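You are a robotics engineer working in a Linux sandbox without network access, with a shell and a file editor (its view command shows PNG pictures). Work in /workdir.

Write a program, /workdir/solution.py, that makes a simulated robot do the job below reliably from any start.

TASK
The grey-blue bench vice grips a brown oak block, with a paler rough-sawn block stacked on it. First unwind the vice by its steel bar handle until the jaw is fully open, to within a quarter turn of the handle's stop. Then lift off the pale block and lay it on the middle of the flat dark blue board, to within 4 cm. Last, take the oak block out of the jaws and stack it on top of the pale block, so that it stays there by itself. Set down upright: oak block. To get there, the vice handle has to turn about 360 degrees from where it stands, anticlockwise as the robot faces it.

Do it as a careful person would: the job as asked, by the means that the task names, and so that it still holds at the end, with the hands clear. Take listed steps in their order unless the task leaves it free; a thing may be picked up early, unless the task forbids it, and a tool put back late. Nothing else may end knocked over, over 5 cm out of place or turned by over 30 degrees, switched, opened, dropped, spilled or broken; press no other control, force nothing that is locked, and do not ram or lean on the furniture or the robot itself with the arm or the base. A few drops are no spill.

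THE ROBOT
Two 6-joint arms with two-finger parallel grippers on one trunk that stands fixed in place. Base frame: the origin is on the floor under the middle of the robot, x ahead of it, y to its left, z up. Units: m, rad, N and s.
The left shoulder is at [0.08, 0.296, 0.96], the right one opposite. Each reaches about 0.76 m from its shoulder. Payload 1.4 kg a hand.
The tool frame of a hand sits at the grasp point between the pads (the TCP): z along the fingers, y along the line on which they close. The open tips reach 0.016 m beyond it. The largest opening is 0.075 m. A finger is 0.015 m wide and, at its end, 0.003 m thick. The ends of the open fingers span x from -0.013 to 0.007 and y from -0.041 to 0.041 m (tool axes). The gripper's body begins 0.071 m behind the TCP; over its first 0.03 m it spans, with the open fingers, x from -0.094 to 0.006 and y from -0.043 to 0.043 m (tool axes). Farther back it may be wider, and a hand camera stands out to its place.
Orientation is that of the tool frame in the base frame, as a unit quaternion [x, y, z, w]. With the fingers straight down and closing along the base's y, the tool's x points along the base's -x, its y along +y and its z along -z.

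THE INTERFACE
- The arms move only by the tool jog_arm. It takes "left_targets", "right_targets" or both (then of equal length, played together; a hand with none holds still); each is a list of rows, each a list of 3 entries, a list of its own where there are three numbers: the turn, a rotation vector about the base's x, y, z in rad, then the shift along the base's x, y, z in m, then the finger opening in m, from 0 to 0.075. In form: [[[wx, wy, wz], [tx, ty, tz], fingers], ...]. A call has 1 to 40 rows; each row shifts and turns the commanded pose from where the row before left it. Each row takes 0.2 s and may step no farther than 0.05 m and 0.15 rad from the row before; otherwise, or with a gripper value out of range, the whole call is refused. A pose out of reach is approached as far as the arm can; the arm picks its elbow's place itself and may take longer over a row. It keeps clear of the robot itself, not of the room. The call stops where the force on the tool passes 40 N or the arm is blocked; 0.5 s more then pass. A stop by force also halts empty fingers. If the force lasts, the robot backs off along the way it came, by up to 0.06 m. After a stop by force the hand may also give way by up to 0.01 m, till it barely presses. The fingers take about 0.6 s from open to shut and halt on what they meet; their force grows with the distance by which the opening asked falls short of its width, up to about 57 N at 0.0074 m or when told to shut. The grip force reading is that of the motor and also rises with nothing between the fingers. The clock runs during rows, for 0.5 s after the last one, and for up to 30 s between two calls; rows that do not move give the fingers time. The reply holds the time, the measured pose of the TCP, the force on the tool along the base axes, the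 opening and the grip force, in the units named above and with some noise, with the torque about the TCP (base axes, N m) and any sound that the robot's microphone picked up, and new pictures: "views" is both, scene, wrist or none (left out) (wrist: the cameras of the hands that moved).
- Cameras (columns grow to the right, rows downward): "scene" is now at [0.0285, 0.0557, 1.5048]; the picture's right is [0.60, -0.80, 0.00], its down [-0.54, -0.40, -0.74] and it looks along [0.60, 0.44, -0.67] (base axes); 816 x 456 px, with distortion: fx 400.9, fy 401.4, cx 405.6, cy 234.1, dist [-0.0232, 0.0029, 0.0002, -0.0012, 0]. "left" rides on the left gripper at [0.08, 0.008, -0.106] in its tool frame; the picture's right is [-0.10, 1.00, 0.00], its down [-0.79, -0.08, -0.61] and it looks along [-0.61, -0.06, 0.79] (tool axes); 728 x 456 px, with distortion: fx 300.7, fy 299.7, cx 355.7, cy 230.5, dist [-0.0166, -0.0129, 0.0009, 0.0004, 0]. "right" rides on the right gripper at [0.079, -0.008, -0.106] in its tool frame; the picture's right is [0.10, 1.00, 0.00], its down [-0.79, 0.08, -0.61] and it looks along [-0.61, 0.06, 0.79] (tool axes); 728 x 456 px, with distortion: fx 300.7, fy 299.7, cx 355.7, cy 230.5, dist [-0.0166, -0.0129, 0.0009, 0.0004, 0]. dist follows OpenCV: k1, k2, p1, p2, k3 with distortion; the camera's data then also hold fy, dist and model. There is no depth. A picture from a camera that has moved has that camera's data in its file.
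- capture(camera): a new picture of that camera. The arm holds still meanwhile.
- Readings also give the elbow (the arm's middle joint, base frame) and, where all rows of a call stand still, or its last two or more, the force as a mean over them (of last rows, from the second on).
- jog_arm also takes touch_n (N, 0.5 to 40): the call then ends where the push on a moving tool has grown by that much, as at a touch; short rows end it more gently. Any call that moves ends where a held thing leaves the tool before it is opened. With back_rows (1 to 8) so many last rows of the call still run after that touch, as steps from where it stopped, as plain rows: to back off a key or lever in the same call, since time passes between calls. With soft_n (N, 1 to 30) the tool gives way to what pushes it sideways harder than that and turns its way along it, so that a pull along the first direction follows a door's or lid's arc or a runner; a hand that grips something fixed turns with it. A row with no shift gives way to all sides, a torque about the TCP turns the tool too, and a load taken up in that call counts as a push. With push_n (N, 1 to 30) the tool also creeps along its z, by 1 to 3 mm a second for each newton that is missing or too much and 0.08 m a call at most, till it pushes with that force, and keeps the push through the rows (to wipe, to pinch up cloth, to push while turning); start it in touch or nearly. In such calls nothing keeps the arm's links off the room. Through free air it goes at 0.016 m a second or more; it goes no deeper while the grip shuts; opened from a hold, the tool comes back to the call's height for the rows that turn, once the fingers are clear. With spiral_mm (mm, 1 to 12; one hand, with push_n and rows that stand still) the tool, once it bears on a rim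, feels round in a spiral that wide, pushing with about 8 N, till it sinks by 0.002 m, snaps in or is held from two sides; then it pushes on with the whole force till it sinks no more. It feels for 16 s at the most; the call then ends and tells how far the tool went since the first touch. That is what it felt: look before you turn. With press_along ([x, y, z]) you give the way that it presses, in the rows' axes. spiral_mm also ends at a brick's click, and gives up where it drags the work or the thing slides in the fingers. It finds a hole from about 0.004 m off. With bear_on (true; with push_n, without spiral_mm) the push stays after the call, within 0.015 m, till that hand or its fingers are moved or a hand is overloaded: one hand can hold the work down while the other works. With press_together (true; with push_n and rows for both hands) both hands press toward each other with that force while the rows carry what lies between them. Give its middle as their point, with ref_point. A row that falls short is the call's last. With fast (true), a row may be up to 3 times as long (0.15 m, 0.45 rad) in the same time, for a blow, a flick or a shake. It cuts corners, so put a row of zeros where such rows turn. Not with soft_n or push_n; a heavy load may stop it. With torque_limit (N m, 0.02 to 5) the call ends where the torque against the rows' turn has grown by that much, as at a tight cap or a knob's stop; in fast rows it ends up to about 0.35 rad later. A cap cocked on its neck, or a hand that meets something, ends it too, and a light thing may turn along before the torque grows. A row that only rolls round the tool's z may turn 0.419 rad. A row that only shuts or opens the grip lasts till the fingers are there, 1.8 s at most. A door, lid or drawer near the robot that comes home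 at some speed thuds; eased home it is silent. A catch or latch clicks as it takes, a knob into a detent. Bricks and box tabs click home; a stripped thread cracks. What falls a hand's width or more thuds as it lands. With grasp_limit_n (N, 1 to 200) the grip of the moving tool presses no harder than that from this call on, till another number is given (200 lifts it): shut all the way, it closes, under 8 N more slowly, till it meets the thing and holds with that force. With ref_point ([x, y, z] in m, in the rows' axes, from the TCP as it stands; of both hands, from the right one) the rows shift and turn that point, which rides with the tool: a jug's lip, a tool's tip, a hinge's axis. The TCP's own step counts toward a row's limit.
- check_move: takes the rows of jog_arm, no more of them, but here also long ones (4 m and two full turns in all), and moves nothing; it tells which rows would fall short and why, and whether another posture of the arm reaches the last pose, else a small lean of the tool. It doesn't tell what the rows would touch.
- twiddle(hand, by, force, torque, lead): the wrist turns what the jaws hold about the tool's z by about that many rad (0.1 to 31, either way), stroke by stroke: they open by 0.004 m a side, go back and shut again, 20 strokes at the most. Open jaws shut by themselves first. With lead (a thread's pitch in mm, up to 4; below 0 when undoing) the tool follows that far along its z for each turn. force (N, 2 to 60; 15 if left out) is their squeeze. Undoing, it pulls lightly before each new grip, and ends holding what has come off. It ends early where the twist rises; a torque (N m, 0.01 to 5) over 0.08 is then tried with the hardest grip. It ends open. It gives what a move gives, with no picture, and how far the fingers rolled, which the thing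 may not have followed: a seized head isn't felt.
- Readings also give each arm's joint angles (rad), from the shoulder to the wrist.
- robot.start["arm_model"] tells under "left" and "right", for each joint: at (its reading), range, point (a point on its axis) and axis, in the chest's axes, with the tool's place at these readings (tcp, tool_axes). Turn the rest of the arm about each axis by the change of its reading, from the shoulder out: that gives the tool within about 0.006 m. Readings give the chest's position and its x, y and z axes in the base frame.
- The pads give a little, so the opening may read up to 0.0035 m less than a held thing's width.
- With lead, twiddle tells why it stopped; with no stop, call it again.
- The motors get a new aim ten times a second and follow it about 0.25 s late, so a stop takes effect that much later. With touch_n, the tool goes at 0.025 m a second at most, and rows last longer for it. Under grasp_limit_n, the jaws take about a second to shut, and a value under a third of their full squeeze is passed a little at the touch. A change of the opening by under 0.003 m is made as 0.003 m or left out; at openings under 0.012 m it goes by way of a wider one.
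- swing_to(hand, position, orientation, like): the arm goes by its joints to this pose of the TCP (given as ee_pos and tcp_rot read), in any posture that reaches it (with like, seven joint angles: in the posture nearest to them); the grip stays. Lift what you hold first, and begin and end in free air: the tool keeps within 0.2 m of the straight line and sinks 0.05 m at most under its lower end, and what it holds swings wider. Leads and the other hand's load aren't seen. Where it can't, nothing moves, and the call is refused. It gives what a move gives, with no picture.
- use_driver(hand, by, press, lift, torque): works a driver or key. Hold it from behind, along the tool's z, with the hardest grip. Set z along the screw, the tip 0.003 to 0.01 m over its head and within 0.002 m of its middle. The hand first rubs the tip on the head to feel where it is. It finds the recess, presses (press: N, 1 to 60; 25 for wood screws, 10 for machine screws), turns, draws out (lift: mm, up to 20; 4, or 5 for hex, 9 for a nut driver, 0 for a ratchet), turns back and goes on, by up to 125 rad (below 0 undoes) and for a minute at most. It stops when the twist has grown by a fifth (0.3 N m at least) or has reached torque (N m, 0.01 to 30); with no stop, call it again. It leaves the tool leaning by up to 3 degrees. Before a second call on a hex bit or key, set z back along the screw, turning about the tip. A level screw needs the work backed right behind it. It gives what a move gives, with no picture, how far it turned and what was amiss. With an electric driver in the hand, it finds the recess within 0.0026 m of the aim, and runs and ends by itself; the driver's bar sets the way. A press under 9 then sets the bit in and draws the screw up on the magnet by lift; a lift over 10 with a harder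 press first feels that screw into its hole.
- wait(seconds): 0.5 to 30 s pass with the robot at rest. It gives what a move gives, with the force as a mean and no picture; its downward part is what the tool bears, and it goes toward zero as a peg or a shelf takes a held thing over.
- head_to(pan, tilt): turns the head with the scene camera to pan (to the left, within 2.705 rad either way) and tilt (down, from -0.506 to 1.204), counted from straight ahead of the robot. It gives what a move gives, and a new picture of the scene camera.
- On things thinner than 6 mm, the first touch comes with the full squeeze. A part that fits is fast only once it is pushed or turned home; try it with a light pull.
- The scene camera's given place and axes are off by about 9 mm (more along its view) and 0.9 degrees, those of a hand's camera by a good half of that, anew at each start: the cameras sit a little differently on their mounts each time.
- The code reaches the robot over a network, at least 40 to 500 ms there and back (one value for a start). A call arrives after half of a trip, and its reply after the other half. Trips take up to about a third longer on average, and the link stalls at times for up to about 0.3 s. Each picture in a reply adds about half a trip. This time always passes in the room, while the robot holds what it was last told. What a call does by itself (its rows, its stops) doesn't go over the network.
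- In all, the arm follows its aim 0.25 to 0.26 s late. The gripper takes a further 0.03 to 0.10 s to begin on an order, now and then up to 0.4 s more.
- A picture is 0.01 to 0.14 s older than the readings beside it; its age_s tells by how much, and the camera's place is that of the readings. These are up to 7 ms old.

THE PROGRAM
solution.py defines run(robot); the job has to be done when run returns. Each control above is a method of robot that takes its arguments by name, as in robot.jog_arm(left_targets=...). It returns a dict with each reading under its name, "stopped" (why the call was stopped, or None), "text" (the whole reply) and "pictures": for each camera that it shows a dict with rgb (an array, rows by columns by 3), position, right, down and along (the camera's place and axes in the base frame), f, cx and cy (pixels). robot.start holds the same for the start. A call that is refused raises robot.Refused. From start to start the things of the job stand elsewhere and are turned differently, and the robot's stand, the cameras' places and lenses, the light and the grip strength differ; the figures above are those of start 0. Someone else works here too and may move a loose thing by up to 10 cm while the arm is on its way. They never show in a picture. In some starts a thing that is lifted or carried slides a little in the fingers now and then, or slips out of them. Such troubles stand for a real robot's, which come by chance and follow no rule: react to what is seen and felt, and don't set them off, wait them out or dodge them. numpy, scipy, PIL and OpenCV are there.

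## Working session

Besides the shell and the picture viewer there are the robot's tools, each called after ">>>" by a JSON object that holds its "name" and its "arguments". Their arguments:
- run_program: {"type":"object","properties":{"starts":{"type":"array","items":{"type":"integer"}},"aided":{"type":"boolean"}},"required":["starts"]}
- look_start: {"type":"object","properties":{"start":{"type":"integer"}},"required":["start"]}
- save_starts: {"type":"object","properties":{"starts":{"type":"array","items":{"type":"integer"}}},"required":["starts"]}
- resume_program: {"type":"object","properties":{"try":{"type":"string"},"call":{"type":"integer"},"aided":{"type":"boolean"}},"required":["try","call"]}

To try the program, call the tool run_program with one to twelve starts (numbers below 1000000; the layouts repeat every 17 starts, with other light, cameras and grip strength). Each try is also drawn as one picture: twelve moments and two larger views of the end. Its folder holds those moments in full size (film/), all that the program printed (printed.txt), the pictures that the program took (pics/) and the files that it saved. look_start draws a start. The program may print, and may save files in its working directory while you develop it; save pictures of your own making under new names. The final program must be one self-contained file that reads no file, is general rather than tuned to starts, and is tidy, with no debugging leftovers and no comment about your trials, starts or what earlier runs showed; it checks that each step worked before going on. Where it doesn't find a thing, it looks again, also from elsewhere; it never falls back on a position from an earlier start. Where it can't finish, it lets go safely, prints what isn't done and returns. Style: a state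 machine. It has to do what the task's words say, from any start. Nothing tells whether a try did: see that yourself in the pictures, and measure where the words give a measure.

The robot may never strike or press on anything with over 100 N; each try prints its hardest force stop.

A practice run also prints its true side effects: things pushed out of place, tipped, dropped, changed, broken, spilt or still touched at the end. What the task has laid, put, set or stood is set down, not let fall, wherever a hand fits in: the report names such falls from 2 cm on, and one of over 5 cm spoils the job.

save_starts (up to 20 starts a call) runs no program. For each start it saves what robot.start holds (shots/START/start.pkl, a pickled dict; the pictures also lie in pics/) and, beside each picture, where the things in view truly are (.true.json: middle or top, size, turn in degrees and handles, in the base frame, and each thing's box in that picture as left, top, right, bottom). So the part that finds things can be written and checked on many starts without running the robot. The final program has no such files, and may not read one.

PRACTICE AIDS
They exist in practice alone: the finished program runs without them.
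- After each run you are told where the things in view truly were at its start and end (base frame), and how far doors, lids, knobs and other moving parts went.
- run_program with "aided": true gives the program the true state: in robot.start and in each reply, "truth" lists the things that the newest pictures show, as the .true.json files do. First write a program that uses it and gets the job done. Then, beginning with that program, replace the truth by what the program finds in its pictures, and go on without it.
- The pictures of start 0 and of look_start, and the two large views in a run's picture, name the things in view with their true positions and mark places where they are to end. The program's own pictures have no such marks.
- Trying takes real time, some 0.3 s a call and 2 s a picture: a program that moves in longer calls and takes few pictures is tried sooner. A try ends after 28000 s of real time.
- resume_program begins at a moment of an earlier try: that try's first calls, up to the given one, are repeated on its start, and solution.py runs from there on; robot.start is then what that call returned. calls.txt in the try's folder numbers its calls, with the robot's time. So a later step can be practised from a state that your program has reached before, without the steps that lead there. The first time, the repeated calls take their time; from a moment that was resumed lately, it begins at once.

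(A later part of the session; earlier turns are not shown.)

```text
      fit v21 search board [0.5813 0.6098 0.9055] y59.5 t0.4 -true=[ 1. -0. -4.] moved=[-0.  0.  0.] [ 0.4 -0.  -0. ] found=0.87 col=0.54 n=104 merit=0.45
      fit v21 search oak [0.5796 0.6139 0.9947] y17.8 t0.2 -true=[ 3. -0. -4.] moved=[2. 2. 0.] [ 0.4 -0.2 -0.3] found=0.97 col=0.95 n=106 merit=0.80
      fit v21 search pale [0.5832 0.613  0.9373] y17.7 t0.3 -true=[ 3.  2. -4.] moved=[1. 1. 0.] [-0.1  0.3  0.5] found=0.86 col=0.56 n=78 merit=0.43
The vice is open, the pale block lies on the board and the oak block stands on it.
   -> END cpu=1.3 turned=354 slant=354 lbias=[2. 7. 9.][ 1.2 -2.4  0. ] rbias=[ 2.  5. 15.][ 2.  -0.3  0.1]
                                                                                                                                                                                                                                                                                                                                                                                                                                                                                                                                                                                                                                                                                                                                                                                                                                                                                                                                                                                                                                                                                                                                                                                                                                                                                                                                                                                                                                                                                                                                                             STATES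 SUR UNW UNW UNW ASS PIC CAR PLA ASS PIC CAR PLA ASS | troubles: [] 0 | undone: []

start 30: the program ran to its end; ended at 201 s after 83 calls; force stops 0; side effects: none; picture: runs/009_start30/film.png
truly, at the start (base frame, m): vice handle middle [0.49, 0.179, 0.955], turned to 360.2 degrees (shut 0.0, open 2000.0); rough sawn block middle [0.594, 0.283, 1.052], turned 135.0 degrees; door blank offcut middle [0.556, 0.609, 0.909], turned -29.0 degrees; oak block middle [0.595, 0.284, 0.995], turned 135.0 degrees; vice jaw middle [0.546, 0.235, 0.975], slid to 0.009 (shut 0.0, open 0.05); hinge cup mark middle [0.576, 0.644, 0.918], slid to 0.0 (shut 0.0, open 0.012)
truly, at the end (base frame, m): vice handle middle [0.484, 0.173, 0.955], turned to 1.5 degrees (shut 0.0, open 2000.0); rough sawn block middle [0.562, 0.615, 0.941], turned 101.0 degrees; door blank offcut middle [0.556, 0.609, 0.909], turned -29.0 degrees; oak block middle [0.566, 0.619, 0.999], turned -168.0 degrees; sanding disc middle [0.296, 0.933, 1.07], turned to 0.0 degrees (shut 0.0, open 360.0); disc sander start button middle [0.4, 0.785, 0.955], slid to -0.0 (shut 0.0, open 0.003); disc sander stop button middle [0.426, 0.759, 0.955], slid to -0.0 (shut 0.0, open 0.003)
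truly, parts that move: vice handle turns from 0 (shut) to 2000 (open) degrees: 360.2 at the start, -0 to 360.2 on the way, 1.5 at the end; vice jaw slides from 0 (shut) to 50 (open) mm: 9 at the start, 0 to 9 on the way, 0 at the end; hinge cup mark slides from 0 (shut) to 12 (open) mm: 0 at the start, 0 to 0 on the way, 0 at the end; sanding disc turns from 0 (shut) to 360 (open) degrees: 0 at the start, 0 to 0 on the way, 0 at the end; disc sander start button slides from 0 (shut) to 3 (open) mm: -0 at the start, -0 to -0 on the way, -0 at the end; disc sander stop button slides from 0 (shut) to 3 (open) mm: -0 at the start, -0 to -0 on the way, -0 at the end; extractor blast gate slides from 0 (shut) to 85 (open) mm: 0 at the start, 0 to 0 on the way, 0 at the end
 t=200.6 p=[0.1932 0.5759 1.2752] e=[-2. -1.  3.] [1. 0. 0.] w=0.0749 g=0.1 F=[1.9, 0.1, 4.0] M=[-0.02, -0.02, 0.02] m=77
  #83 capture assess
      truth pale[0.562, 0.615, 0.941]y101t0 oak[0.566, 0.619, 0.999]y-168t0 board[0.556, 0.609, 0.909]y-29t0 h1.5
      fit v17 search board [0.5526 0.6089 0.908 ] y150.7 t0.3 -true=[-3. -0. -1.] moved=[ 0.  0. -0.] [-0.1 -0.3  0. ] found=1.00 col=0.70 n=106 merit=0.69
      fit v17 search oak [0.5614 0.6185 0.9984] y11.8 t0.4 -true=[-5. -0. -1.] moved=[-0. -2. -0.] [ 0.2 -0.1  0. ] found=0.97 col=0.98 n=101 merit=0.81
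      fit v17 search pale [0.5588 0.6149 0.9408] y11.8 t0.2 -true=[-3. -0. -0.] moved=[1. 1. 0.] [ 0.1 -0.1  0.2] found=0.96 col=0.56 n=75 merit=0.52
The vice is open, the pale block lies on the board and the oak block stands on it.
   -> END cpu=2.7 turned=359 slant=359 lbias=[ 9.  5. -0.][-1.7 -0.4  0. ] rbias=[15.  9. 12.][ 0.4 -3.  -0.4]
                                                                                                                                                                                                                                                                                                                                                                                                                                                                                                                                                                                                                                                                                                                                                                                                                                                                                                                                                                                                                                                                                                                                                                                                                                                                                                                                                                                                                                                                                                                                                             STATES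 SUR UNW UNW UNW ASS PIC CAR PLA ASS PIC CAR PLA ASS | troubles: [] 0 | undone: []

start 33: the program ran to its end; ended at 411 s after 143 calls; force stops 0; side effects: none; picture: runs/009_start33/film.png
truly, at the start (base frame, m): vice handle middle [0.49, 0.108, 0.955], turned to 360.2 degrees (shut 0.0, open 2000.0); rough sawn block middle [0.594, 0.212, 1.052], turned 135.0 degrees; door blank offcut middle [0.711, 0.482, 0.909], turned 100.0 degrees; oak block middle [0.595, 0.213, 0.995], turned 135.0 degrees; vice jaw middle [0.546, 0.165, 0.975], slid to 0.009 (shut 0.0, open 0.05); hinge cup mark middle [0.672, 0.476, 0.918], slid to 0.0 (shut 0.0, open 0.012); disc sander stop button middle [0.426, 0.689, 0.955], slid to -0.0 (shut 0.0, open 0.003)
truly, at the end (base frame, m): vice handle middle [0.484, 0.102, 0.955], turned to 0.9 degrees (shut 0.0, open 2000.0); rough sawn block middle [0.714, 0.481, 0.941], turned 92.0 degrees; door blank offcut middle [0.711, 0.482, 0.909], turned 100.0 degrees; oak block middle [0.72, 0.481, 0.999], turned -179.0 degrees; sanding disc middle [0.296, 0.862, 1.07], turned to 0.0 degrees (shut 0.0, open 360.0); disc sander start button middle [0.4, 0.714, 0.955], slid to -0.0 (shut 0.0, open 0.003); disc sander stop button middle [0.426, 0.689, 0.955], slid to -0.0 (shut 0.0, open 0.003); extractor blast gate middle [0.489, 0.867, 1.2], slid to 0.0 (shut 0.0, open 0.085)
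truly, parts that move: vice handle turns from 0 (shut) to 2000 (open) degrees: 360.2 at the start, -0 to 360.2 on the way, 0.9 at the end; vice jaw slides from 0 (shut) to 50 (open) mm: 9 at the start, -0 to 9 on the way, 0 at the end; hinge cup mark slides from 0 (shut) to 12 (open) mm: 0 at the start, 0 to 0 on the way, 0 at the end; disc sander stop button slides from 0 (shut) to 3 (open) mm: -0 at the start, -0 to -0 on the way, -0 at the end; sanding disc turns from 0 (shut) to 360 (open) degrees: 0 at the start, 0 to 0 on the way, 0 at the end; extractor blast gate slides from 0 (shut) to 85 (open) mm: 0 at the start, 0 to 0 on the way, 0 at the end; disc sander start button slides from 0 (shut) to 3 (open) mm: -0 at the start, -0 to -0 on the way, -0 at the end; cover caps drawer slides from 0 (shut) to 130 (open) mm: -0 at the start, -0 to -0 on the way, -0 at the end
[0.711, 0.482, 0.909]y100t0 h0.9
      fit v29 search board [0.7236 0.4561 0.8982] y99.1 t0.4 -true=[ 13. -26. -11.] moved=[ 1.  0. -0.] [-0.1  0.4 -0.4] found=0.99 col=0.60 n=77 merit=0.59
      fit v29 search oak [0.7316 0.4579 0.9886] y0.1 t0.4 -true=[ 12. -23. -10.] moved=[-1. -1. -0.] [ 0.2 -0.1  0.1] found=0.90 col=0.97 n=98 merit=0.68
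      fit v29 search pale [0.7268 0.4575 0.9308] y1.2 t0.2 -true=[ 13. -24. -10.] moved=[0. 0. 0.] [-0.2  0.1  0.4] found=0.87 col=0.57 n=73 merit=0.44
The vice is open, the pale block lies on the board and the oak block stands on it.
   -> END cpu=3.0 turned=361 slant=361 lbias=[-0. 18.  2.][ 1.6  0.2 -0.4] rbias=[ 9. 24. -3.][-2.7  1.1  2.1]
                                                                                                                                                                                                                                                                                                                                                                                                                                                                                                                                                                                                                                                                                                                                                                                                                                                                                                                                                                                                                                                                                                                                                                                                                                                                                                                                                                                                                                                                                                                                                             STATES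 SUR UNW UNW UNW ASS PIC CAR PLA ASS PIC REC ASS PIC CAR REC ASS PIC REC ASS PIC CAR PLA ASS PIC CAR PLA ASS | troubles: ['the pale block is not where it was', 'the left arm stopped: stopped in row 5 (left hand): the held', 'the left arm stopped: stopped in row 1 (left hand): the held'] 3 | undone: []
```

```bash
cd /workdir; python dev/show.py 9_33 | awk '/== ASSESS/{c++} c>=2' | cut -c1-200 | grep -v "settle/hold" | head -130
```

```text
== ASSESS
 #57 assess/park/travel l n=19 t=180.2 p=[0.209 0.557 1.258] e=[4 0 -6] [-1 0 -1] w=0.074 F=[-0.2, -2.3, -5.3] m=77
 #58 capture assess
 truth pale[0.47, 0.34, 0.922]y134t0 oak[0.595, 0.213, 0.995]y135t0 board[0.711, 0.482, 0.909]y100t0 h0.9
 fit v11 search board [0.721 0.454 0.898] y99.4 t0.2 -true=[11 -27 -10] moved=[0 0 0] [0 0.2 -0.1] found=1.00 col=0.73 n=89 merit=0.69
 fit v11 search oak [0.602 0.190 0.987] y134.2 t0.4 -true=[7 -22 -8] moved=[1 3 1] [-0.1 -0.4 0.2] found=0.89 col=0.84 n=92 merit=0.61
 fit v11 search pale [0.477 0.319 0.913] y43.4 t0.0 -true=[8 -21 -8] moved=[0 1 0] [-0.1 0 -0.6] found=0.81 col=0.80 n=104 merit=0.50
 -> PICK cpu=7.5 turned=361 slant=361 lbias=[-2 25 8][3.2 1.8 0.3] rbias=[9 24 -3][-2.7 1.1 2.1]
 MOVE pale left lay d=0.045 h=0.004 pitch=35 goal=[0.721 0.454 0.930] y0
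== PICK
 #59 pick/travel l n=18 t=192.8 p=[0.389 0.232 0.97] e=[1 -3 -2] [-1 1 -1] w=0.074 F=[0.0, 0.9, 2.2] m=100
 #60 capture pick/take_bearings
 truth pale[0.511, 0.386, 0.922]y135t0 oak[0.595, 0.213, 0.995]y135t0 board[0.711, 0.482, 0.909]y100t0 h0.9
 fit v12 take_bearings moved=[-2 -3 3] [-0.1 1.3 0.2] found=0.52 col=0.75 n=585 merit=0.21
 fit v12 <lambda> pale [0.464 0.347 0.930] y42.2 t4.5 -true=[-46 -38 8] moved=[-5 3 5] [-0.7 0.7 -1.6] found=0.49 col=0.79 n=88 merit=0.18
 fit v12 <lambda> pale [0.519 0.396 0.920] y45.8 t4.4 -true=[8 11 -1] moved=[49 52 -4] [0.6 -0.8 1.9] found=0.81 col=0.48 n=72 merit=0.35
pick: the pale block is not where it was
 -> RECOVER cpu=4.7 turned=361 slant=361 lbias=[-2 25 8][3.2 1.8 0.3] rbias=[9 24 -3][-2.7 1.1 2.1]
== RECOVER
 -> ASSESS cpu=0.0 turned=361 slant=361 lbias=[-2 25 8][3.2 1.8 0.3] rbias=[9 24 -3][-2.7 1.1 2.1]
== ASSESS
 #61 assess/park/travel l n=19 t=202.9 p=[0.207 0.558 1.259] e=[3 1 -5] [-1 0 -1] w=0.074 F=[-3.3, -1.5, -7.5] m=77
 #62 capture assess
 fit v13 search board [0.721 0.455 0.898] y99.3 t0.3 -true=[11 -27 -10] moved=[0 0 0] [-0.1 0.3 -0.1] found=0.99 col=0.73 n=89 merit=0.68
 fit v13 search oak [0.602 0.190 0.987] y134.1 t0.4 -true=[7 -22 -8] moved=[1 3 1] [-0.1 -0.3 0.2] found=0.90 col=0.84 n=92 merit=0.61
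 fit v13 search pale [0.518 0.364 0.913] y44.0 t0.1 -true=[8 -21 -8] moved=[-5 2 0] [0 -0.1 4] found=0.76 col=0.79 n=103 merit=0.43  (+11 next ['0.42', '0.41'])
 -> PICK cpu=10.1 turned=361 slant=361 lbias=[-2 25 8][3.2 1.8 0.3] rbias=[9 24 -3][-2.7 1.1 2.1]
 MOVE pale left lay d=0.045 h=0.004 pitch=35 goal=[0.721 0.455 0.930] y0
== PICK
 #63 pick/travel l n=18 t=218.3 p=[0.431 0.277 0.971] e=[1 -2 -1] [-1 0 -1] w=0.074 F=[0.4, 1.6, 2.7] m=115
 #64 capture pick/take_bearings
 fit v14 take_bearings moved=[0 -2 -2] [-0.9 0.6 0.2] found=0.62 col=0.48 n=470 merit=0.24
 fit v14 <lambda> pale [0.513 0.390 0.919] y44.4 t3.7 -true=[3 5 -2] moved=[0 0 0] [0.2 0.3 -0.1] found=0.79 col=0.30 n=93 merit=0.27
 fit v14 <lambda> pale [0.514 0.389 0.919] y43.2 t3.6 -true=[4 3 -2] moved=[1 -1 0] [0.1 0.3 -1.2] found=0.78 col=0.30 n=93 merit=0.27
 #65 pick/move l n=1 t=223.5 p=[0.429 0.279 0.967] e=[0 0 -5] [0 1 -1] w=0.074 F=[-2.1, 1.9, -0.6] m=114
 #67 pick/grip/move l n=10 t=227.7 p=[0.485 0.333 0.918] e=[-1 0 1] [0 0 0] w=0.074 F=[-2.9, -0.6, 0.7] m=133
 #68 pick/grip/hold l n=1 t=229.6 p=[0.486 0.333 0.917] e=[0 0 0] [0 0 0] w=0.044 F=[-5.0, 0.7, 0.0] m=133
 #69 pick/hold l n=4 t=231.3 p=[0.488 0.333 0.919] e=[2 0 1] [0 0 0] w=0.044 F=[-1.9, 0.4, -0.3] m=133
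 #70 pick/move l n=6 t=233.4 p=[0.486 0.333 0.946] e=[0 0 -2] [-1 0 0] w=0.044 F=[1.0, 0.0, -3.6] m=133
 -> CARRY cpu=5.4 turned=361 slant=361 lbias=[-2 23 6][2.5 2.7 0.3] rbias=[9 24 -3][-2.7 1.1 2.1]
== CARRY
 #71 carry l n=21 t=235.4 p=[0.513 0.347 0.979] e=[-164 -108 15] [-1 -3 41] w=0.0 F=[-0.6, -1.2, -0.6] m=23
 !! stopped in row 5 (left hand): the held thing left the tool; the commanded pose is now the measured one ['stopped in row 5 (left hand): the held th
carry: the left arm stopped: stopped in row 5 (left hand): the held thing left the tool; the commanded pose is now the measured one
 -> RECOVER cpu=0.3 turned=361 slant=361 lbias=[-2 23 6][2.5 2.7 0.3] rbias=[9 24 -3][-2.7 1.1 2.1]
== RECOVER
 #72 free_hand/let_go/relax l n=1 t=236.6 p=[0.513 0.346 0.979] e=[0 -1 0] [0 0 0] w=0.0 F=[0.1, -0.5, 0.1] m=145
 #73 free_hand/let_go/hold l n=1 t=238.1 p=[0.513 0.346 0.98] e=[0 -1 0] [0 0 0] w=0.074 F=[-0.3, 0.5, 0.3] m=145
 #74 recover/free_hand/let_go l n=10 t=241.1 p=[0.448 0.297 1.028] e=[-2 1 -2] [0 0 0] w=0.074 F=[-1.4, 1.0, -3.2] m=126
 -> ASSESS cpu=0.0 turned=361 slant=361 lbias=[-2 23 6][2.5 2.7 0.3] rbias=[9 24 -3][-2.7 1.1 2.1]
== ASSESS
 #75 assess/park/travel l n=18 t=245.6 p=[0.204 0.559 1.264] e=[-1 0 -1] [0 0 0] w=0.074 F=[1.3, 0.5, -2.4] m=77
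 #76 capture assess
 truth pale[0.509, 0.387, 0.922]y132t0 oak[0.595, 0.213, 0.995]y135t0 board[0.711, 0.482, 0.909]y100t0 h0.9
 fit v15 search board [0.721 0.455 0.898] y99.4 t0.2 -true=[11 -27 -10] moved=[0 0 0] [0 0.2 0] found=1.00 col=0.73 n=89 merit=0.69
 fit v15 search oak [0.602 0.191 0.987] y134.1 t0.4 -true=[7 -22 -8] moved=[1 3 1] [-0.1 -0.4 0.2] found=0.88 col=0.84 n=92 merit=0.60
 fit v15 search pale [0.517 0.364 0.913] y40.7 t0.4 -true=[8 -22 -8] moved=[-6 2 0] [-0.3 -0.3 0.7] found=0.83 col=0.79 n=103 merit=0.51  (+9 next ['0.49', '0.45'])
 -> PICK cpu=7.7 turned=361 slant=361 lbias=[-2 23 6][2.5 2.7 0.3] rbias=[9 24 -3][-2.7 1.1 2.1]
 MOVE pale left lay d=0.045 h=0.004 pitch=35 goal=[0.721 0.455 0.930] y0
== PICK
 #77 pick/travel l n=18 t=260.2 p=[0.423 0.284 0.972] e=[0 0 1] [0 0 0] w=0.074 F=[-1.0, 1.1, 1.2] m=122
 #78 capture pick/take_bearings
 fit v16 take_bearings moved=[0 0 0] [-0.1 -0.4 0.1] found=0.64 col=0.56 n=480 merit=0.27
 fit v16 <lambda> pale [0.512 0.390 0.918] y41.0 t3.6 -true=[4 4 -3] moved=[0 0 0] [0.1 0.3 -0.1] found=0.77 col=0.72 n=93 merit=0.41
 fit v16 <lambda> pale [0.517 0.390 0.917] y38.7 t3.1 -true=[8 4 -5] moved=[5 0 -2] [0 -0.4 -2.4] found=0.77 col=0.66 n=97 merit=0.39
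 #79 pick/move l n=1 t=265.2 p=[0.423 0.284 0.972] e=[0 0 1] [0 1 0] w=0.074 F=[-0.1, 1.6, 0.7] m=122
 #80 pick/grip/move l n=10 t=268.2 p=[0.481 0.336 0.916] e=[-1 1 -2] [0 1 0] w=0.074 F=[-6.6, 0.0, -0.8] m=138
 #81 pick/grip/hold l n=1 t=270.0 p=[0.482 0.336 0.916] e=[-1 1 -1] [0 0 0] w=0.044 F=[-3.8, 0.4, -0.8] m=138
 #82 pick/hold l n=4 t=271.8 p=[0.484 0.336 0.918] e=[2 1 0] [0 0 0] w=0.044 F=[-4.6, 0.1, -1.5] m=138
 #83 pick/move l n=6 t=273.9 p=[0.487 0.336 0.953] e=[4 1 5] [0 -1 0] w=0.036 F=[4.4, -1.5, -2.2] m=141
 !! stopped in row 1 (left hand): the held thing left the tool; the commanded pose is now the measured one ['stopped in row 1 (left hand): the held th
pick: the left arm stopped: stopped in row 1 (left hand): the held thing left the tool; the commanded pose is now the measured one
 -> RECOVER cpu=5.2 turned=361 slant=361 lbias=[-1 23 6][2.5 2.5 0.3] rbias=[9 24 -3][-2.7 1.1 2.1]
== RECOVER
 #85 free_hand/let_go/relax l n=1 t=276.3 p=[0.488 0.336 0.956] e=[0 0 0] [0 0 0] w=0.0 F=[1.0, -0.3, 0.4] m=141
 #86 free_hand/let_go/hold l n=1 t=277.9 p=[0.488 0.336 0.956] e=[0 0 0] [0 0 0] w=0.074 F=[-0.3, -0.1, 0.6] m=141
 #87 recover/free_hand/let_go l n=10 t=280.8 p=[0.426 0.285 1.006] e=[-1 0 -2] [0 0 0] w=0.074 F=[-0.1, 1.7, -2.6] m=121
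 -> ASSESS cpu=0.0 turned=361 slant=361 lbias=[-1 23 6][2.5 2.5 0.3] rbias=[9 24 -3][-2.7 1.1 2.1]
== ASSESS
 #88 assess/park/travel l n=18 t=285.3 p=[0.204 0.558 1.267] e=[0 -1 1] [0 0 0] w=0.074 F=[2.1, -0.5, -3.5] m=77
 #89 capture assess
 truth pale[0.512, 0.382, 0.922]y132t0 oak[0.595, 0.213, 0.995]y135t0 board[0.711, 0.482, 0.909]y100t0 h0.9
 fit v17 search board [0.722 0.455 0.898] y99.4 t0.2 -true=[11 -26 -11] moved=[0 0 0] [-0.1 0.2 0] found=0.99 col=0.72 n=89 merit=0.67
 fit v17 search oak [0.602 0.190 0.987] y134.1 t0.4 -true=[7 -22 -8] moved=[1 3 1] [-0.1 -0.3 0.2] found=0.88 col=0.84 n=92 merit=0.59
 fit v17 search pale [0.521 0.361 0.912] y40.8 t0.5 -true=[9 -21 -9] moved=[-31 -15 -1] [0 -0.5 0.8] found=0.71 col=0.78 n=103 merit=0.38  (+10 next ['0.37', '0.36'])
 -> PICK cpu=8.0 turned=361 slant=361 lbias=[-1 23 6][2.5 2.5 0.3] rbias=[9 24 -3][-2.7 1.1 2.1]
 MOVE pale left lay d=0.045 h=0.004 pitch=35 goal=[0.722 0.455 0.930] y0
== PICK
 #90 pick/travel l n=18 t=300.2 p=[0.429 0.280 0.971] e=[1 0 0] [0 0 0] w=0.074 F=[2.6, -1.1, 1.4] m=121
 #91 capture pick/take_bearings
 fit v18 take_bearings moved=[0 1 -1] [-0.1 -0.5 0] found=0.64 col=0.54 n=496 merit=0.27
 fit v18 <lambda> pale [0.515 0.385 0.918] y41.0 t3.3 -true=[4 4 -4] moved=[-1 -2 0] [0.2 0 -0.1] found=0.77 col=0.71 n=95 merit=0.41
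 fit v18 <lambda> pale [0.516 0.384 0.918] y40.1 t3.3 -true=[4 3 -4] moved=[-1 -4 0] [0.1 0.1 -1] found=0.77 col=0.70 n=96 merit=0.41
 #92 pick/move l n=1 t=305.2 p=[0.428 0.281 0.971] e=[1 0 0] [0 0 0] w=0.074 F=[3.8, -1.6, 1.6] m=120
 #93 pick/grip/move l n=10 t=308.2 p=[0.485 0.331 0.915] e=[-1 -1 -1] [0 0 0] w=0.074 F=[-4.7, -0.2, 0.6] m=139
 #94 pick/grip/hold l n=1 t=310.2 p=[0.485 0.331 0.915] e=[-1 -1 -1] [0 0 0] w=0.044 F=[-2.5, -0.8, 0.6] m=139
 #95 pick/hold l n=4 t=311.9 p=[0.487 0.331 0.917] e=[1 0 1] [0 0 0] w=0.044 F=[-4.1, 0.4, -2.8] m=139
 #96 pick/move l n=6 t=314.0 p=[0.486 0.332 0.944] e=[-1 0 -2] [0 0 0] w=0.044 F=[-0.4, 0.6, -4.5] m=139
 -> CARRY cpu=5.1 turned=361 slant=361 lbias=[-3 22 5][2.6 2 0.2] rbias=[9 24 -3][-2.7 1.1 2.1]
== CARRY
 #97 carry l n=20 t=319.2 p=[0.675 0.456 0.966] e=[0 0 4] [0 0 0] w=0.044 F=[-11.7, -4.8, -4.6] m=26
 #99 capture carry
 truth pale[0.711, 0.48, 0.973]y93t1 oak[0.595, 0.213, 0.995]y135t0 board[0.711, 0.482, 0.909]y100t0 h0.9
 #100 capture carry
 truth pale[0.711, 0.481, 0.972]y93t1 oak[0.595, 0.213, 0.995]y135t0 board[0.711, 0.482, 0.909]y100t0 h0.9
 fit v20 see_held pale [0.723 0.455 0.962] y0.3 t0.3 -true=[12 -25 -9] moved=[1 -1 0] [0.1 0.2 0] found=0.85 col=0.54 n=66 merit=0.40
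 fit v20 search board [0.721 0.457 0.898] y99.6 t0.1 -true=[11 -25 -11] moved=[0 1 0] [0 0.1 0.3] found=0.94 col=0.67 n=55 merit=0.53
 -> PLACE cpu=1.2 turned=361 slant=361 lbias=[-3 22 5][2.6 2 0.2] rbias=[9 24 -3][-2.7 1.1 2.1]
== PLACE
 #101 place/move l n=1 t=323.8 p=[0.675 0.456 0.961] e=[1 0 -2] [0 0 0] w=0.044 F=[8.4, 3.2, 1.5] m=28
 #102 place/move l n=7 t=326.2 p=[0.679 0.457 0.934] e=[4 1 1] [0 -1 0] w=0.044 F=[12.4, 3.9, 1.6] m=38
 #103 place/set_down/hold l n=5 t=328.1 p=[0.678 0.457 0.933] e=[3 1 0] [0 -1 0] w=0.044 F=[2.7, 1.2, -0.1] m=38
 #104 place/set_down/move l n=3 t=329.6 p=[0.678 0.457 0.932] e=[4 1 8] [0 -1 0] w=0.044 F=[4.8, 1.2, 4.2] m=41
 #105 capture place
 truth pale[0.714, 0.481, 0.942]y92t1 oak[0.595, 0.213, 0.995]y135t0 board[0.711, 0.482, 0.909]y100t0 h0.9
 #106 capture place
 fit v22 see_held pale [0.726 0.456 0.930] y0.3 t0.1 -true=[12 -24 -11] moved=[0 1 0] [0 -0.1 0.5] found=0.83 col=0.52 n=63 merit=0.37
 #107 place/let_go/relax l n=1 t=332.9 p=[0.678 0.456 0.933] e=[0 -1 1] [0 0 0] w=0.044 F=[1.0, 0.7, 0.8] m=39
 #108 place/let_go/hold l n=1 t=334.2 p=[0.679 0.456 0.933] e=[0 -1 1] [0 0 0] w=0.074 F=[3.0, 0.8, 0.4] m=39
 #109 place/let_go l n=10 t=337.1 p=[0.599 0.455 0.982] e=[0 -2 -4] [0 1 0] w=0.074 F=[2.5, 1.3, -0.3] m=85
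 -> ASSESS cpu=1.0 turned=361 slant=361 lbias=[-3 22 5][2.6 2 0.2] rbias=[9 24 -3][-2.7 1.1 2.1]
== ASSESS
 #110 assess/park/travel l n=20 t=344.0 p=[0.204 0.559 1.265] e=[-2 -1 -1] [0 0 0] w=0.074 F=[-0.6, -0.3, -1.9] m=77
 #111 capture assess
 truth pale[0.714, 0.481, 0.941]y92t0 oak[0.595, 0.213, 0.995]y135t0 board[0.711, 0.482, 0.909]y100t0 h0.9
 fit v23 search board [0.722 0.455 0.898] y99.5 t0.2 -true=[11 -26 -11] moved=[0 0 0] [0 0.2 0.1] found=1.00 col=0.63 n=82 merit=0.63
 fit v23 search oak [0.602 0.191 0.987] y134.1 t0.4 -true=[7 -22 -8] moved=[1 3 1] [-0.1 -0.4 0.2] found=0.88 col=0.84 n=92 merit=0.59
 fit v23 search pale [0.726 0.457 0.930] y0.8 t0.1 -true=[12 -24 -10] moved=[0 0 0] [0.1 0.1 0.4] found=0.88 col=0.68 n=93 merit=0.52
 -> PICK cpu=3.7 turned=361 slant=361 lbias=[-3 22 5][2.6 2 0.2] rbias=[9 24 -3][-2.7 1.1 2.1]
 MOVE oak left stack d=0.053 h=0.004 pitch=30 goal=[0.726 0.457 0.988] y1
```

```bash
cd /workdir; python dev/show.py 9_23 | awk '/== ASSESS/{c++} c>=1' | cut -c1-200 | grep -v "search board\|search oak" | head -110
```

```text
== ASSESS
 #32 assess/park/travel l n=35 t=102.3 p=[0.207 0.582 1.258] e=[1 3 -1] [0 0 1] w=0.074 F=[0.8, 0.7, 1.9] m=77
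 #33 capture assess
 truth pale[0.62, -0.02, 1.052]y90t0 oak[0.622, -0.02, 0.995]y90t0 board[0.835, 0.219, 0.909]y54t0 h1.3
 fit v5 search pale [0.619 -0.030 1.049] y-1.5 t0.2 -true=[0 -10 -3] moved=[0 1 0] [-0.2 -0.2 -0.3] found=0.99 col=0.86 n=112 merit=0.78
 -> PICK cpu=7.2 turned=358 slant=358 lbias=[-3 3 12][-2.2 -0.8 0.2] rbias=[-3 3 12][0 0 0]
 MOVE pale left lay d=0.072 h=0.004 pitch=30 goal=[0.813 0.205 0.937] y-6
== PICK
 #34 pick/travel l n=26 t=115.4 p=[0.487 -0.026 1.087] e=[0 2 0] [0 0 1] w=0.074 F=[-4.0, 5.7, -4.0] m=38
 #35 capture pick/take_bearings
 fit v6 take_bearings moved=[4 -2 2] [-0.8 0.8 -0.5] found=0.92 col=0.68 n=430 merit=0.63
 fit v6 <lambda> pale [0.621 -0.033 1.061] y-1.3 t3.2 -true=[1 -13 10] moved=[1 0 -2] [-0.2 0 0.2] found=0.95 col=0.36 n=80 merit=0.42
 fit v6 <lambda> pale [0.621 -0.030 1.061] y0.7 t3.2 -true=[1 -10 10] moved=[1 3 -2] [-0.1 0.1 2.1] found=0.95 col=0.37 n=80 merit=0.42
 #36 pick/move l n=1 t=119.6 p=[0.486 -0.027 1.088] e=[-1 1 0] [-1 0 0] w=0.074 F=[-4.0, 4.5, -4.7] m=34
 #37 pick/grip/move l n=7 t=121.5 p=[0.547 -0.028 1.055] e=[0 1 2] [-1 0 1] w=0.074 F=[-9.2, 8.0, -5.3] m=22
 #38 pick/grip/hold l n=1 t=123.0 p=[0.548 -0.028 1.055] e=[1 1 2] [-1 0 1] w=0.044 F=[-5.1, 3.8, -0.3] m=22
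 #39 pick/hold l n=4 t=124.4 p=[0.550 -0.030 1.057] e=[3 -1 5] [-1 -1 0] w=0.044 F=[0.8, -1.0, -0.3] m=22
 #40 pick/move l n=6 t=126.2 p=[0.549 -0.029 1.088] e=[2 0 6] [-1 -1 0] w=0.044 F=[-6.3, 7.9, -7.6] m=5
 #41 pick/settle/hold l n=2 t=127.2 p=[0.547 -0.030 1.085] e=[0 -1 3] [0 0 0] w=0.044 F=[-2.2, 3.5, -4.1] m=5
 -> CARRY cpu=4.8 turned=358 slant=358 lbias=[2 0 12][-3.2 -0.1 -0.1] rbias=[2 0 12][0 0 0]
== CARRY
 #42 carry l n=28 t=133.6 p=[0.745 0.212 0.995] e=[3 -2 21] [0 -3 0] w=0.044 F=[-11.2, 1.5, -2.5] m=-1
 #43 carry/settle/hold l n=2 t=134.6 p=[0.741 0.213 0.961] e=[-1 -1 -13] [0 1 0] w=0.044 F=[9.2, -1.5, 0.6] m=-1
 #44 carry/settle/hold l n=2 t=135.5 p=[0.739 0.214 0.963] e=[-3 0 -10] [0 1 0] w=0.044 F=[-4.7, 0.7, -4.4] m=-1
 #45 carry/settle/hold l n=2 t=136.5 p=[0.744 0.215 0.989] e=[2 1 16] [0 -2 0] w=0.044 F=[-12.3, 0.5, -4.1] m=-1
 #46 capture carry
 truth pale[0.806, 0.21, 0.974]y88t3 oak[0.621, -0.02, 0.995]y90t0 board[0.835, 0.219, 0.909]y54t0 h1.3
 #47 capture carry
 fit v8 see_held pale [0.806 0.192 0.980] y-3.4 t3.1 -true=[0 -18 6] moved=[-9 -14 -6] [-0.8 -0.5 2.8] found=0.73 col=0.60 n=69 merit=0.31
 -> PLACE cpu=1.2 turned=358 slant=358 lbias=[2 0 12][-3.2 -0.1 -0.1] rbias=[2 0 12][0 0 0]
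== PLACE
 #48 place/move l n=3 t=138.8 p=[0.753 0.233 0.997] e=[0 1 17] [0 -6 0] w=0.044 F=[-11.3, -0.1, -3.5] m=-14
 #49 place/settle/hold l n=2 t=139.9 p=[0.751 0.232 0.953] e=[-2 1 -27] [0 -1 0] w=0.044 F=[5.1, 0.3, -0.9] m=-14
 !! stopped in row 2 (left hand): the force on the tool passed its limit at 40 N (the readings are from after the stop); the commanded pose is now the
place: the left arm stopped: stopped in row 2 (left hand): the force on the tool passed its limit at 40 N (the readings are from after the stop); the commanded pose is now the measured one
 -> RECOVER cpu=0.0 turned=358 slant=358 lbias=[2 0 12][-3.2 -0.1 -0.1] rbias=[2 0 12][0 0 0]
== RECOVER
 #50 free_hand/set_down/hold l n=5 t=141.4 p=[0.747 0.233 0.955] e=[-4 1 2] [0 1 0] w=0.044 F=[-11.0, 1.4, -2.6] m=1
 #51 free_hand/set_down/move l n=3 t=142.6 p=[0.747 0.232 0.949] e=[-4 0 4] [0 1 0] w=0.044 F=[13.8, -0.5, 2.0] m=4
 #52 free_hand/set_down/move l n=3 t=144.0 p=[0.750 0.232 0.952] e=[-1 0 14] [0 -1 0] w=0.044 F=[10.6, -0.1, 2.7] m=6
 #53 free_hand/let_go/relax l n=1 t=144.8 p=[0.748 0.233 0.951] e=[-1 0 0] [0 0 0] w=0.044 F=[-0.3, -0.7, -1.9] m=6
 #54 free_hand/let_go/hold l n=1 t=145.7 p=[0.748 0.233 0.953] e=[-2 0 2] [0 0 0] w=0.074 F=[3.0, 0.3, -0.6] m=6
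 #55 recover/free_hand/let_go l n=8 t=147.9 p=[0.69 0.239 0.996] e=[2 -2 9] [0 -1 0] w=0.074 F=[12.1, -2.1, 1.6] m=50
 -> ASSESS cpu=0.0 turned=358 slant=358 lbias=[2 0 12][-3.2 -0.1 -0.1] rbias=[2 0 12][0 0 0]
== ASSESS
 #56 assess/park/travel l n=28 t=154.1 p=[0.202 0.580 1.273] e=[1 -1 14] [2 -1 0] w=0.074 F=[3.4, 1.7, 3.8] m=77
 #57 capture assess
 truth pale[0.82, 0.225, 0.941]y85t0 oak[0.621, -0.02, 0.995]y90t0 board[0.835, 0.219, 0.909]y54t0 h1.3
 fit v9 search pale [0.829 0.209 0.936] y173.9 t0.1 -true=[10 -15 -5] moved=[-20 5 -1] [0 -0.1 3.9] found=0.89 col=0.73 n=94 merit=0.55  (+11 next ['0.54', '0.26'])
 -> PICK cpu=6.6 turned=358 slant=358 lbias=[2 0 12][-3.2 -0.1 -0.1] rbias=[2 0 12][0 0 0]
 MOVE oak left stack d=0.053 h=0.016 pitch=5 goal=[0.829 0.209 0.993] y-6
== PICK
 #58 pick/travel l n=29 t=167.3 p=[0.610 0.123 1.031] e=[2 -1 18] [-2 0 0] w=0.074 F=[1.2, 0.4, 1.6] m=2
 #59 capture pick/take_bearings
 fit v10 take_bearings moved=[-17 12 -1] [3.3 -4.4 -1.9] found=0.64 col=0.72 n=507 merit=0.32
 fit v10 <lambda> oak [0.602 -0.015 1.003] y86.8 t4.4 -true=[-19 4 9] moved=[1 3 0] [-0.1 0 0.1] found=0.92 col=1.00 n=92 merit=0.73
 fit v10 <lambda> oak [0.603 -0.015 1.003] y87.7 t4.3 -true=[-17 4 9] moved=[2 3 0] [-0.2 0 1.1] found=0.92 col=1.00 n=92 merit=0.73
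 #60 pick/move l n=2 t=171.5 p=[0.625 0.110 1.020] e=[7 -14 7] [-5 5 2] w=0.074 F=[-4.1, 0.1, -2.3] m=-7
 !! None ['left hand out of reach, approached as far as the arm can: row 1 (row 1: joint 5 at its end (1 is at the shoulder); short by 0.007 m and 0.0
pick: the left arm stopped: out of reach
 -> RECOVER cpu=3.2 turned=358 slant=358 lbias=[-16 15 13][0 -4.4 -2] rbias=[-16 15 13][0 0 0]
== RECOVER
 #61 free_hand/let_go/relax l n=1 t=172.3 p=[0.625 0.110 1.020] e=[0 0 0] [0 0 0] w=0.074 F=[-2.4, 0.1, -0.8] m=7
 #62 free_hand/let_go/hold l n=1 t=173.0 p=[0.625 0.110 1.020] e=[0 0 0] [0 0 0] w=0.074 F=[-2.0, -0.1, -1.7] m=7
 #63 recover/free_hand/let_go l n=11 t=174.6 p=[0.624 0.149 1.013] e=[4 -36 -8] [0 1 3] w=0.074 F=[6.1, -0.1, -2.5] m=-203
 !! None ['left hand out of reach, approached as far as the arm can: row 5 (row 5: joint 5 at its end (1 is at the shoulder); short by 0.008 m and 0.0
 -> ASSESS cpu=0.0 turned=358 slant=358 lbias=[-16 15 13][0 -4.4 -2] rbias=[-16 15 13][0 0 0]
== ASSESS
 #64 assess/park/travel l n=28 t=180.9 p=[0.216 0.566 1.266] e=[-3 -1 7] [0 1 0] w=0.074 F=[1.1, 1.0, 5.4] m=77
 #65 capture assess
 fit v11 search pale [0.828 0.209 0.936] y174.1 t0.1 -true=[9 -15 -5] moved=[-1 0 0] [0 0.1 0.2] found=0.88 col=0.72 n=94 merit=0.54
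 -> PICK cpu=4.7 turned=358 slant=358 lbias=[-16 15 13][0 -4.4 -2] rbias=[-16 15 13][0 0 0]
 MOVE oak left stack d=0.053 h=0.025 pitch=5 goal=[0.828 0.209 0.993] y-6
== PICK
 #66 pick/travel l n=29 t=192.1 p=[0.605 0.125 1.027] e=[-2 1 5] [0 -1 2] w=0.074 F=[5.5, 1.4, 0.0] m=0
 #67 capture pick/take_bearings
 fit v12 take_bearings moved=[9 1 5] [-2 0 2.4] found=0.75 col=0.60 n=544 merit=0.39
 fit v12 <lambda> oak [0.617 -0.016 1.015] y89.2 t5.1 -true=[-4 4 20] moved=[0 0 0] [0.1 -0.4 0.1] found=1.00 col=1.00 n=106 merit=0.88
 fit v12 <lambda> oak [0.617 -0.016 1.015] y89.2 t5.1 -true=[-4 4 20] moved=[0 0 0] [0.1 -0.3 0.1] found=1.00 col=1.00 n=106 merit=0.88
 #68 pick/move l n=2 t=196.4 p=[0.618 0.126 1.032] e=[0 2 10] [0 -2 0] w=0.074 F=[3.3, 1.1, -0.1] m=-21
 #69 pick/settle/hold l n=2 t=197.4 p=[0.618 0.123 1.016] e=[0 -1 -6] [0 1 0] w=0.074 F=[6.6, 1.2, -1.0] m=-21
 #70 pick/settle/hold l n=2 t=198.5 p=[0.617 0.124 1.025] e=[-1 0 3] [0 0 0] w=0.074 F=[11.0, 2.4, 0.3] m=-21
 #71 pick/grip/move l n=8 t=200.8 p=[0.619 0.050 1.023] e=[-2 1 6] [0 -1 0] w=0.074 F=[-8.1, 0.9, -1.3] m=20
 #72 grip/settle/hold l n=2 t=201.8 p=[0.620 0.049 1.019] e=[-1 0 3] [0 0 0] w=0.074 F=[-6.8, 1.2, -1.2] m=20
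 #73 grip/settle/hold l n=2 t=202.8 p=[0.620 0.05 1.015] e=[-1 0 -1] [0 0 0] w=0.074 F=[-6.3, 1.0, 0.4] m=20
 #74 pick/grip/hold l n=1 t=204.3 p=[0.615 0.048 1.015] e=[-6 -1 -1] [0 1 -2] w=0.044 F=[-7.9, 1.7, -0.8] m=20
 #75 pick/draw_out/move l n=6 t=206.0 p=[0.607 0.072 1.013] e=[2 -4 -3] [0 -1 0] w=0.044 F=[8.1, -2.3, 1.3] m=13
 #76 draw_out/settle/hold l n=2 t=207.0 p=[0.606 0.077 1.013] e=[2 0 -2] [0 0 0] w=0.044 F=[7.3, -1.5, -0.6] m=13
 #77 draw_out/settle/hold l n=2 t=208.0 p=[0.606 0.077 1.013] e=[1 1 -2] [0 0 0] w=0.044 F=[9.3, -1.1, -0.2] m=13
 #78 pick/draw_out/relax l n=1 t=208.8 p=[0.606 0.078 1.013] e=[0 1 0] [0 0 0] w=0.044 F=[7.3, 0.4, 0.9] m=14
 #79 pick/draw_out/hold l n=1 t=209.8 p=[0.606 0.077 1.014] e=[0 0 1] [0 -1 0] w=0.074 F=[5.5, -0.1, 1.0] m=14
 #80 draw_out/grip/move l n=3 t=210.9 p=[0.611 0.050 1.021] e=[-1 0 5] [0 -1 0] w=0.074 F=[8.1, -0.4, -0.4] m=24
 #81 grip/settle/hold l n=2 t=211.9 p=[0.611 0.050 1.020] e=[0 0 4] [0 -1 0] w=0.074 F=[3.2, 0.4, 0.5] m=24
 #82 grip/settle/hold l n=2 t=212.9 p=[0.610 0.050 1.02] e=[-1 0 3] [0 -1 0] w=0.074 F=[-4.9, 0.6, 0.5] m=24
 #83 grip/settle/hold l n=2 t=214.0 p=[0.611 0.050 1.018] e=[0 0 2] [0 0 0] w=0.074 F=[-7.1, 0.7, -0.3] m=24
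 #84 draw_out/grip/hold l n=1 t=215.4 p=[0.610 0.05 1.019] e=[-2 0 3] [0 0 -1] w=0.044 F=[-5.4, 0.8, 1.4] m=24
 #85 pick/hold l n=4 t=216.8 p=[0.609 0.049 1.021] e=[-2 -1 5] [0 0 -1] w=0.044 F=[-2.5, 0.7, -2.7] m=24
 #86 pick/move l n=6 t=218.6 p=[0.61 0.049 1.044] e=[-2 -1 -2] [0 1 -1] w=0.044 F=[-8.6, 1.9, -4.9] m=19
 -> CARRY cpu=3.2 turned=358 slant=358 lbias=[-6 15 17][-1.9 -4.7 0.5] rbias=[-6 15 17][0 0 0]
== CARRY
 #87 carry l n=30 t=225.4 p=[0.776 0.212 1.053] e=[0 1 2] [1 1 0] w=0.044 F=[-16.7, 2.3, -6.1] m=27
 #88 carry/settle/hold l n=2 t=226.4 p=[0.777 0.211 1.051] e=[1 0 0] [1 0 0] w=0.044 F=[2.9, -0.7, -0.8] m=27
 #89 capture carry
 truth pale[0.82, 0.225, 0.941]y85t0 oak[0.834, 0.22, 1.006]y175t5 board[0.835, 0.219, 0.909]y54t0 h1.3
 #90 capture carry
 fit v14 see_held oak [0.820 0.200 1.016] y-5.4 t1.6 -true=[-14 -19 10] moved=[-9 -9 -7] [0 1.2 0.5] found=0.80 col=0.89 n=68 merit=0.49
 fit v14 search pale [0.829 0.209 0.936] y173.9 t0.3 -true=[9 -15 -5] moved=[0 0 0] [-0.1 0.3 -0.2] found=0.88 col=0.59 n=70 merit=0.46
 -> PLACE cpu=1.2 turned=358 slant=358 lbias=[-6 15 17][-1.9 -4.7 0.5] rbias=[-6 15 17][0 0 0]
== PLACE
 #91 place/move l n=2 t=228.5 p=[0.783 0.219 1.055] e=[-2 -2 -3] [1 1 0] w=0.044 F=[-8.1, -0.3, -4.7] m=21
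```

```bash
cd /workdir; python dev/show.py 9_23 91 101 | cut -c1-200 | grep -v "search board\|search oak"; python dev/show.py 9_21 | awk '/== ASSESS/{c++} c>=3' | cut -c1-220 | grep -v "search board\|search pale" | head -32; for s in 27 28; do python dev/show.py 9_$s | grep -B8 "not where it was" | grep -v STATES | head -9 | cut -c1-200; done
```

```text
 #91 place/move l n=2 t=228.5 p=[0.783 0.219 1.055] e=[-2 -2 -3] [1 1 0] w=0.044 F=[-8.1, -0.3, -4.7] m=21
 #92 place/settle/hold l n=2 t=229.5 p=[0.784 0.222 1.058] e=[0 1 1] [0 0 0] w=0.044 F=[-4.4, -0.2, -2.4] m=21
 #93 place/move l n=7 t=231.5 p=[0.785 0.222 1.043] e=[1 1 15] [0 -2 0] w=0.044 F=[-0.5, 0.6, -0.3] m=31
 #94 place/set_down/hold l n=5 t=233.0 p=[0.786 0.223 1.039] e=[1 2 12] [0 -2 0] w=0.044 F=[0.1, 0.0, 2.0] m=31
 #95 place/set_down/move l n=3 t=234.2 p=[0.786 0.222 1.037] e=[1 1 18] [0 -2 0] w=0.044 F=[-1.1, 0.9, 3.2] m=33
 #96 capture place
 truth pale[0.82, 0.225, 0.942]y85t0 oak[0.846, 0.226, 1.0]y175t3 board[0.835, 0.219, 0.909]y54t0 h1.3
 #97 capture place
 fit v16 see_held oak [0.836 0.207 0.994] y-5.8 t0.1 -true=[-9 -18 -6] moved=[5 -3 0] [0.1 -0.1 0.2] found=0.77 col=0.87 n=73 merit=0.44
 #98 place/let_go/relax l n=1 t=236.0 p=[0.785 0.222 1.039] e=[-1 0 2] [1 0 0] w=0.044 F=[-0.1, -0.1, -1.7] m=32
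 #99 place/let_go/hold l n=1 t=237.0 p=[0.785 0.222 1.038] e=[-1 0 1] [1 0 0] w=0.074 F=[-3.5, 0.5, -1.5] m=32
 #100 place/let_go l n=8 t=239.2 p=[0.711 0.232 1.042] e=[0 1 3] [1 1 0] w=0.074 F=[9.7, -1.1, -0.8] m=102
 -> ASSESS cpu=0.9 turned=358 slant=358 lbias=[-6 15 17][-1.9 -4.7 0.5] rbias=[-6 15 17][0 0 0]
== ASSESS
 #101 assess/park/travel l n=25 t=246.7 p=[0.207 0.566 1.264] e=[-3 0 9] [0 1 0] w=0.074 F=[1.4, -2.0, -4.6] m=77
== ASSESS
 #81 assess/park/travel l n=24 t=202.8 p=[0.219 0.596 1.254] e=[-1 3 -3] [0 0 0] w=0.074 F=[1.4, -2.3, -0.7] m=77
 #82 capture assess
 truth pale[0.733, 0.269, 0.941]y90t0 oak[0.736, 0.001, 0.995]y135t0 board[0.729, 0.268, 0.909]y6t0 h1.1
 fit v17 search oak [0.751 0.002 0.990] y134.7 t0.6 -true=[15 2 -5] moved=[-1 1 0] [0.1 -0.6 0.3] found=0.99 col=0.87 n=84 merit=0.75
 -> PICK cpu=3.7 turned=356 slant=356 lbias=[-17 -12 14][-2.5 -2.9 2.1] rbias=[-6 3 5][0.5 2.3 0.9]
 MOVE oak left stack d=0.053 h=0.004 pitch=15 goal=[0.752 0.274 0.994] y-0
== PICK
 #83 pick/travel l n=28 t=213.1 p=[0.641 0.111 1.011] e=[0 3 -2] [0 0 0] w=0.074 F=[-8.4, 1.9, -1.0] m=97
 #84 capture pick/take_bearings
 fit v18 take_bearings moved=[-3 4 0] [-0.5 -2.7 -2.9] found=0.64 col=0.59 n=479 merit=0.28
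 fit v18 <lambda> oak [0.731 -0.006 1.020] y133.3 t6.2 -true=[-4 -7 25] moved=[-1 2 0] [-0.3 0.4 -0.2] found=0.91 col=1.00 n=76 merit=0.69
 fit v18 <lambda> oak [0.731 -0.006 1.020] y133.5 t6.2 -true=[-4 -7 25] moved=[-1 3 0] [-0.3 0.4 -0.1] found=0.93 col=1.00 n=76 merit=0.73
 #85 pick/move l n=1 t=217.3 p=[0.645 0.112 1.014] e=[0 1 1] [0 0 0] w=0.074 F=[4.5, -1.8, 1.5] m=99
 #86 pick/grip/move l n=8 t=219.6 p=[0.696 0.062 0.993] e=[0 3 0] [0 0 0] w=0.074 F=[-9.0, 2.2, -0.7] m=50
 #87 pick/grip/hold l n=1 t=221.1 p=[0.694 0.059 0.992] e=[-2 0 -2] [0 1 -1] w=0.045 F=[-5.1, 0.3, -0.5] m=50
 #88 pick/draw_out/move l n=5 t=222.8 p=[0.673 0.075 0.992] e=[2 -1 0] [0 0 0] w=0.045 F=[8.6, -3.1, -0.7] m=75
 #89 pick/draw_out/relax l n=1 t=223.6 p=[0.673 0.075 0.991] e=[0 0 -1] [0 0 0] w=0.045 F=[-0.1, 0.1, 0.1] m=74
 #90 pick/draw_out/hold l n=1 t=224.7 p=[0.673 0.075 0.991] e=[0 0 -1] [0 0 0] w=0.075 F=[-0.6, -0.4, -0.5] m=74
 #91 draw_out/grip/move l n=3 t=225.9 p=[0.692 0.058 0.993] e=[-1 2 0] [0 0 0] w=0.075 F=[-8.2, 3.7, -0.6] m=52
 #92 draw_out/grip/hold l n=1 t=227.5 p=[0.692 0.057 0.994] e=[0 1 0] [0 0 0] w=0.044 F=[-5.7, 2.4, 0.1] m=52
 #93 pick/hold l n=4 t=229.0 p=[0.693 0.056 0.996] e=[0 1 2] [0 0 0] w=0.044 F=[-10.6, 3.3, -4.0] m=52
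 #94 pick/move l n=5 t=230.6 p=[0.694 0.057 1.011] e=[1 1 -12] [0 1 0] w=0.044 F=[-0.2, -0.1, -7.3] m=42
 #95 pick/settle/hold l n=2 t=232.2 p=[0.689 0.059 0.999] e=[-4 3 -24] [1 4 1] w=0.044 F=[-0.5, 0.0, -1.3] m=42
 !! stopped in row 2 (left hand): the arm was blocked; the commanded pose is now the measured one ['stopped in row 2 (left hand): the arm was blocked;
pick: the left arm stopped: stopped in row 2 (left hand): the arm was blocked; the commanded pose is now the measured one
 -> RECOVER cpu=5.2 turned=356 slant=356 lbias=[-21 -5 15][-3.4 -5.2 -1] rbias=[-6 3 5][0.5 2.3 0.9]
== RECOVER
 #96 free_hand/set_down/hold l n=5 t=233.9 p=[0.691 0.059 0.998] e=[2 0 -1] [0 0 0] w=0.044 F=[0.1, 0.2, -2.0] m=42
 #97 free_hand/set_down/move l n=3 t=235.1 p=[0.691 0.058 0.996] e=[2 -1 5] [0 -1 0] w=0.044 F=[-2.3, 1.4, -0.6] m=45
 #98 free_hand/let_go/relax l n=1 t=236.0 p=[0.691 0.058 0.997] e=[0 -1 1] [0 0 0] w=0.044 F=[0.4, 0.4, -1.5] m=45
 #99 free_hand/let_go/hold l n=1 t=237.0 p=[0.693 0.058 1.002] e=[2 0 6] [0 -1 0] w=0.074 F=[-5.1, 0.6, -1.5] m=45
 MOVE pale left lay d=0.045 h=0.004 pitch=35 goal=[0.725 0.417 0.938] y12
== PICK
 #57 pick/travel l n=20 t=162.8 p=[0.364 0.199 0.977] e=[1 -1 1] [0 0 0] w=0.075 F=[0.9, 0.9, 2.7] m=73
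 #58 capture pick/take_bearings
 truth pale[0.452, 0.352, 0.922]y136t0 oak[0.666, 0.072, 0.995]y135t0 board[0.73, 0.411, 0.909]y13t0 h1.8
 fit v12 take_bearings moved=[1 -5 6] [-1 -0.1 -2.3] found=0.65 col=0.57 n=403 merit=0.28
 fit v12 <lambda> pale [0.457 0.275 0.929] y44.0 t1.3 -true=[5 -76 8] moved=[0 0 0] [-0.2 -0.2 0.4] found=0.59 col=0.80 n=87 merit=0.26
 fit v12 <lambda> pale [0.402 0.324 0.929] y41.2 t1.4 -true=[-50 -28 8] moved=[-55 49 0] [-0.4 0.1 -2.4] found=0.42 col=0.77 n=163 merit=0.14
pick: the pale block is not where it was
 MOVE pale left lay d=0.000 h=0.011 pitch=40 goal=[0.640 0.430 0.931] y0
== PICK
 #60 pick/travel l n=22 t=171.3 p=[0.504 0.221 0.980] e=[-1 -2 -1] [0 0 0] w=0.074 F=[-1.0, 1.5, 0.2] m=116
 #61 capture pick/take_bearings
 truth pale[0.594, 0.245, 0.922]y121t0 oak[0.666, 0.142, 0.995]y135t0 board[0.641, 0.419, 0.909]y-164t0 h1.1
 fit v12 take_bearings moved=[-12 -6 18] [0.2 -1.3 -1.1] found=0.44 col=0.42 n=603 merit=0.11
 fit v12 <lambda> pale [0.575 0.241 0.938] y31.8 t1.0 -true=[-18 -3 17] moved=[7 -6 5] [0.1 0.3 1.8] found=0.40 col=0.60 n=128 merit=0.10
 fit v12 <lambda> pale [0.597 0.241 0.934] y29.6 t2.9 -true=[3 -3 12] moved=[29 -6 0] [0.3 -1.6 -0.4] found=0.83 col=0.61 n=170 merit=0.46
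pick: the pale block is not where it was
```

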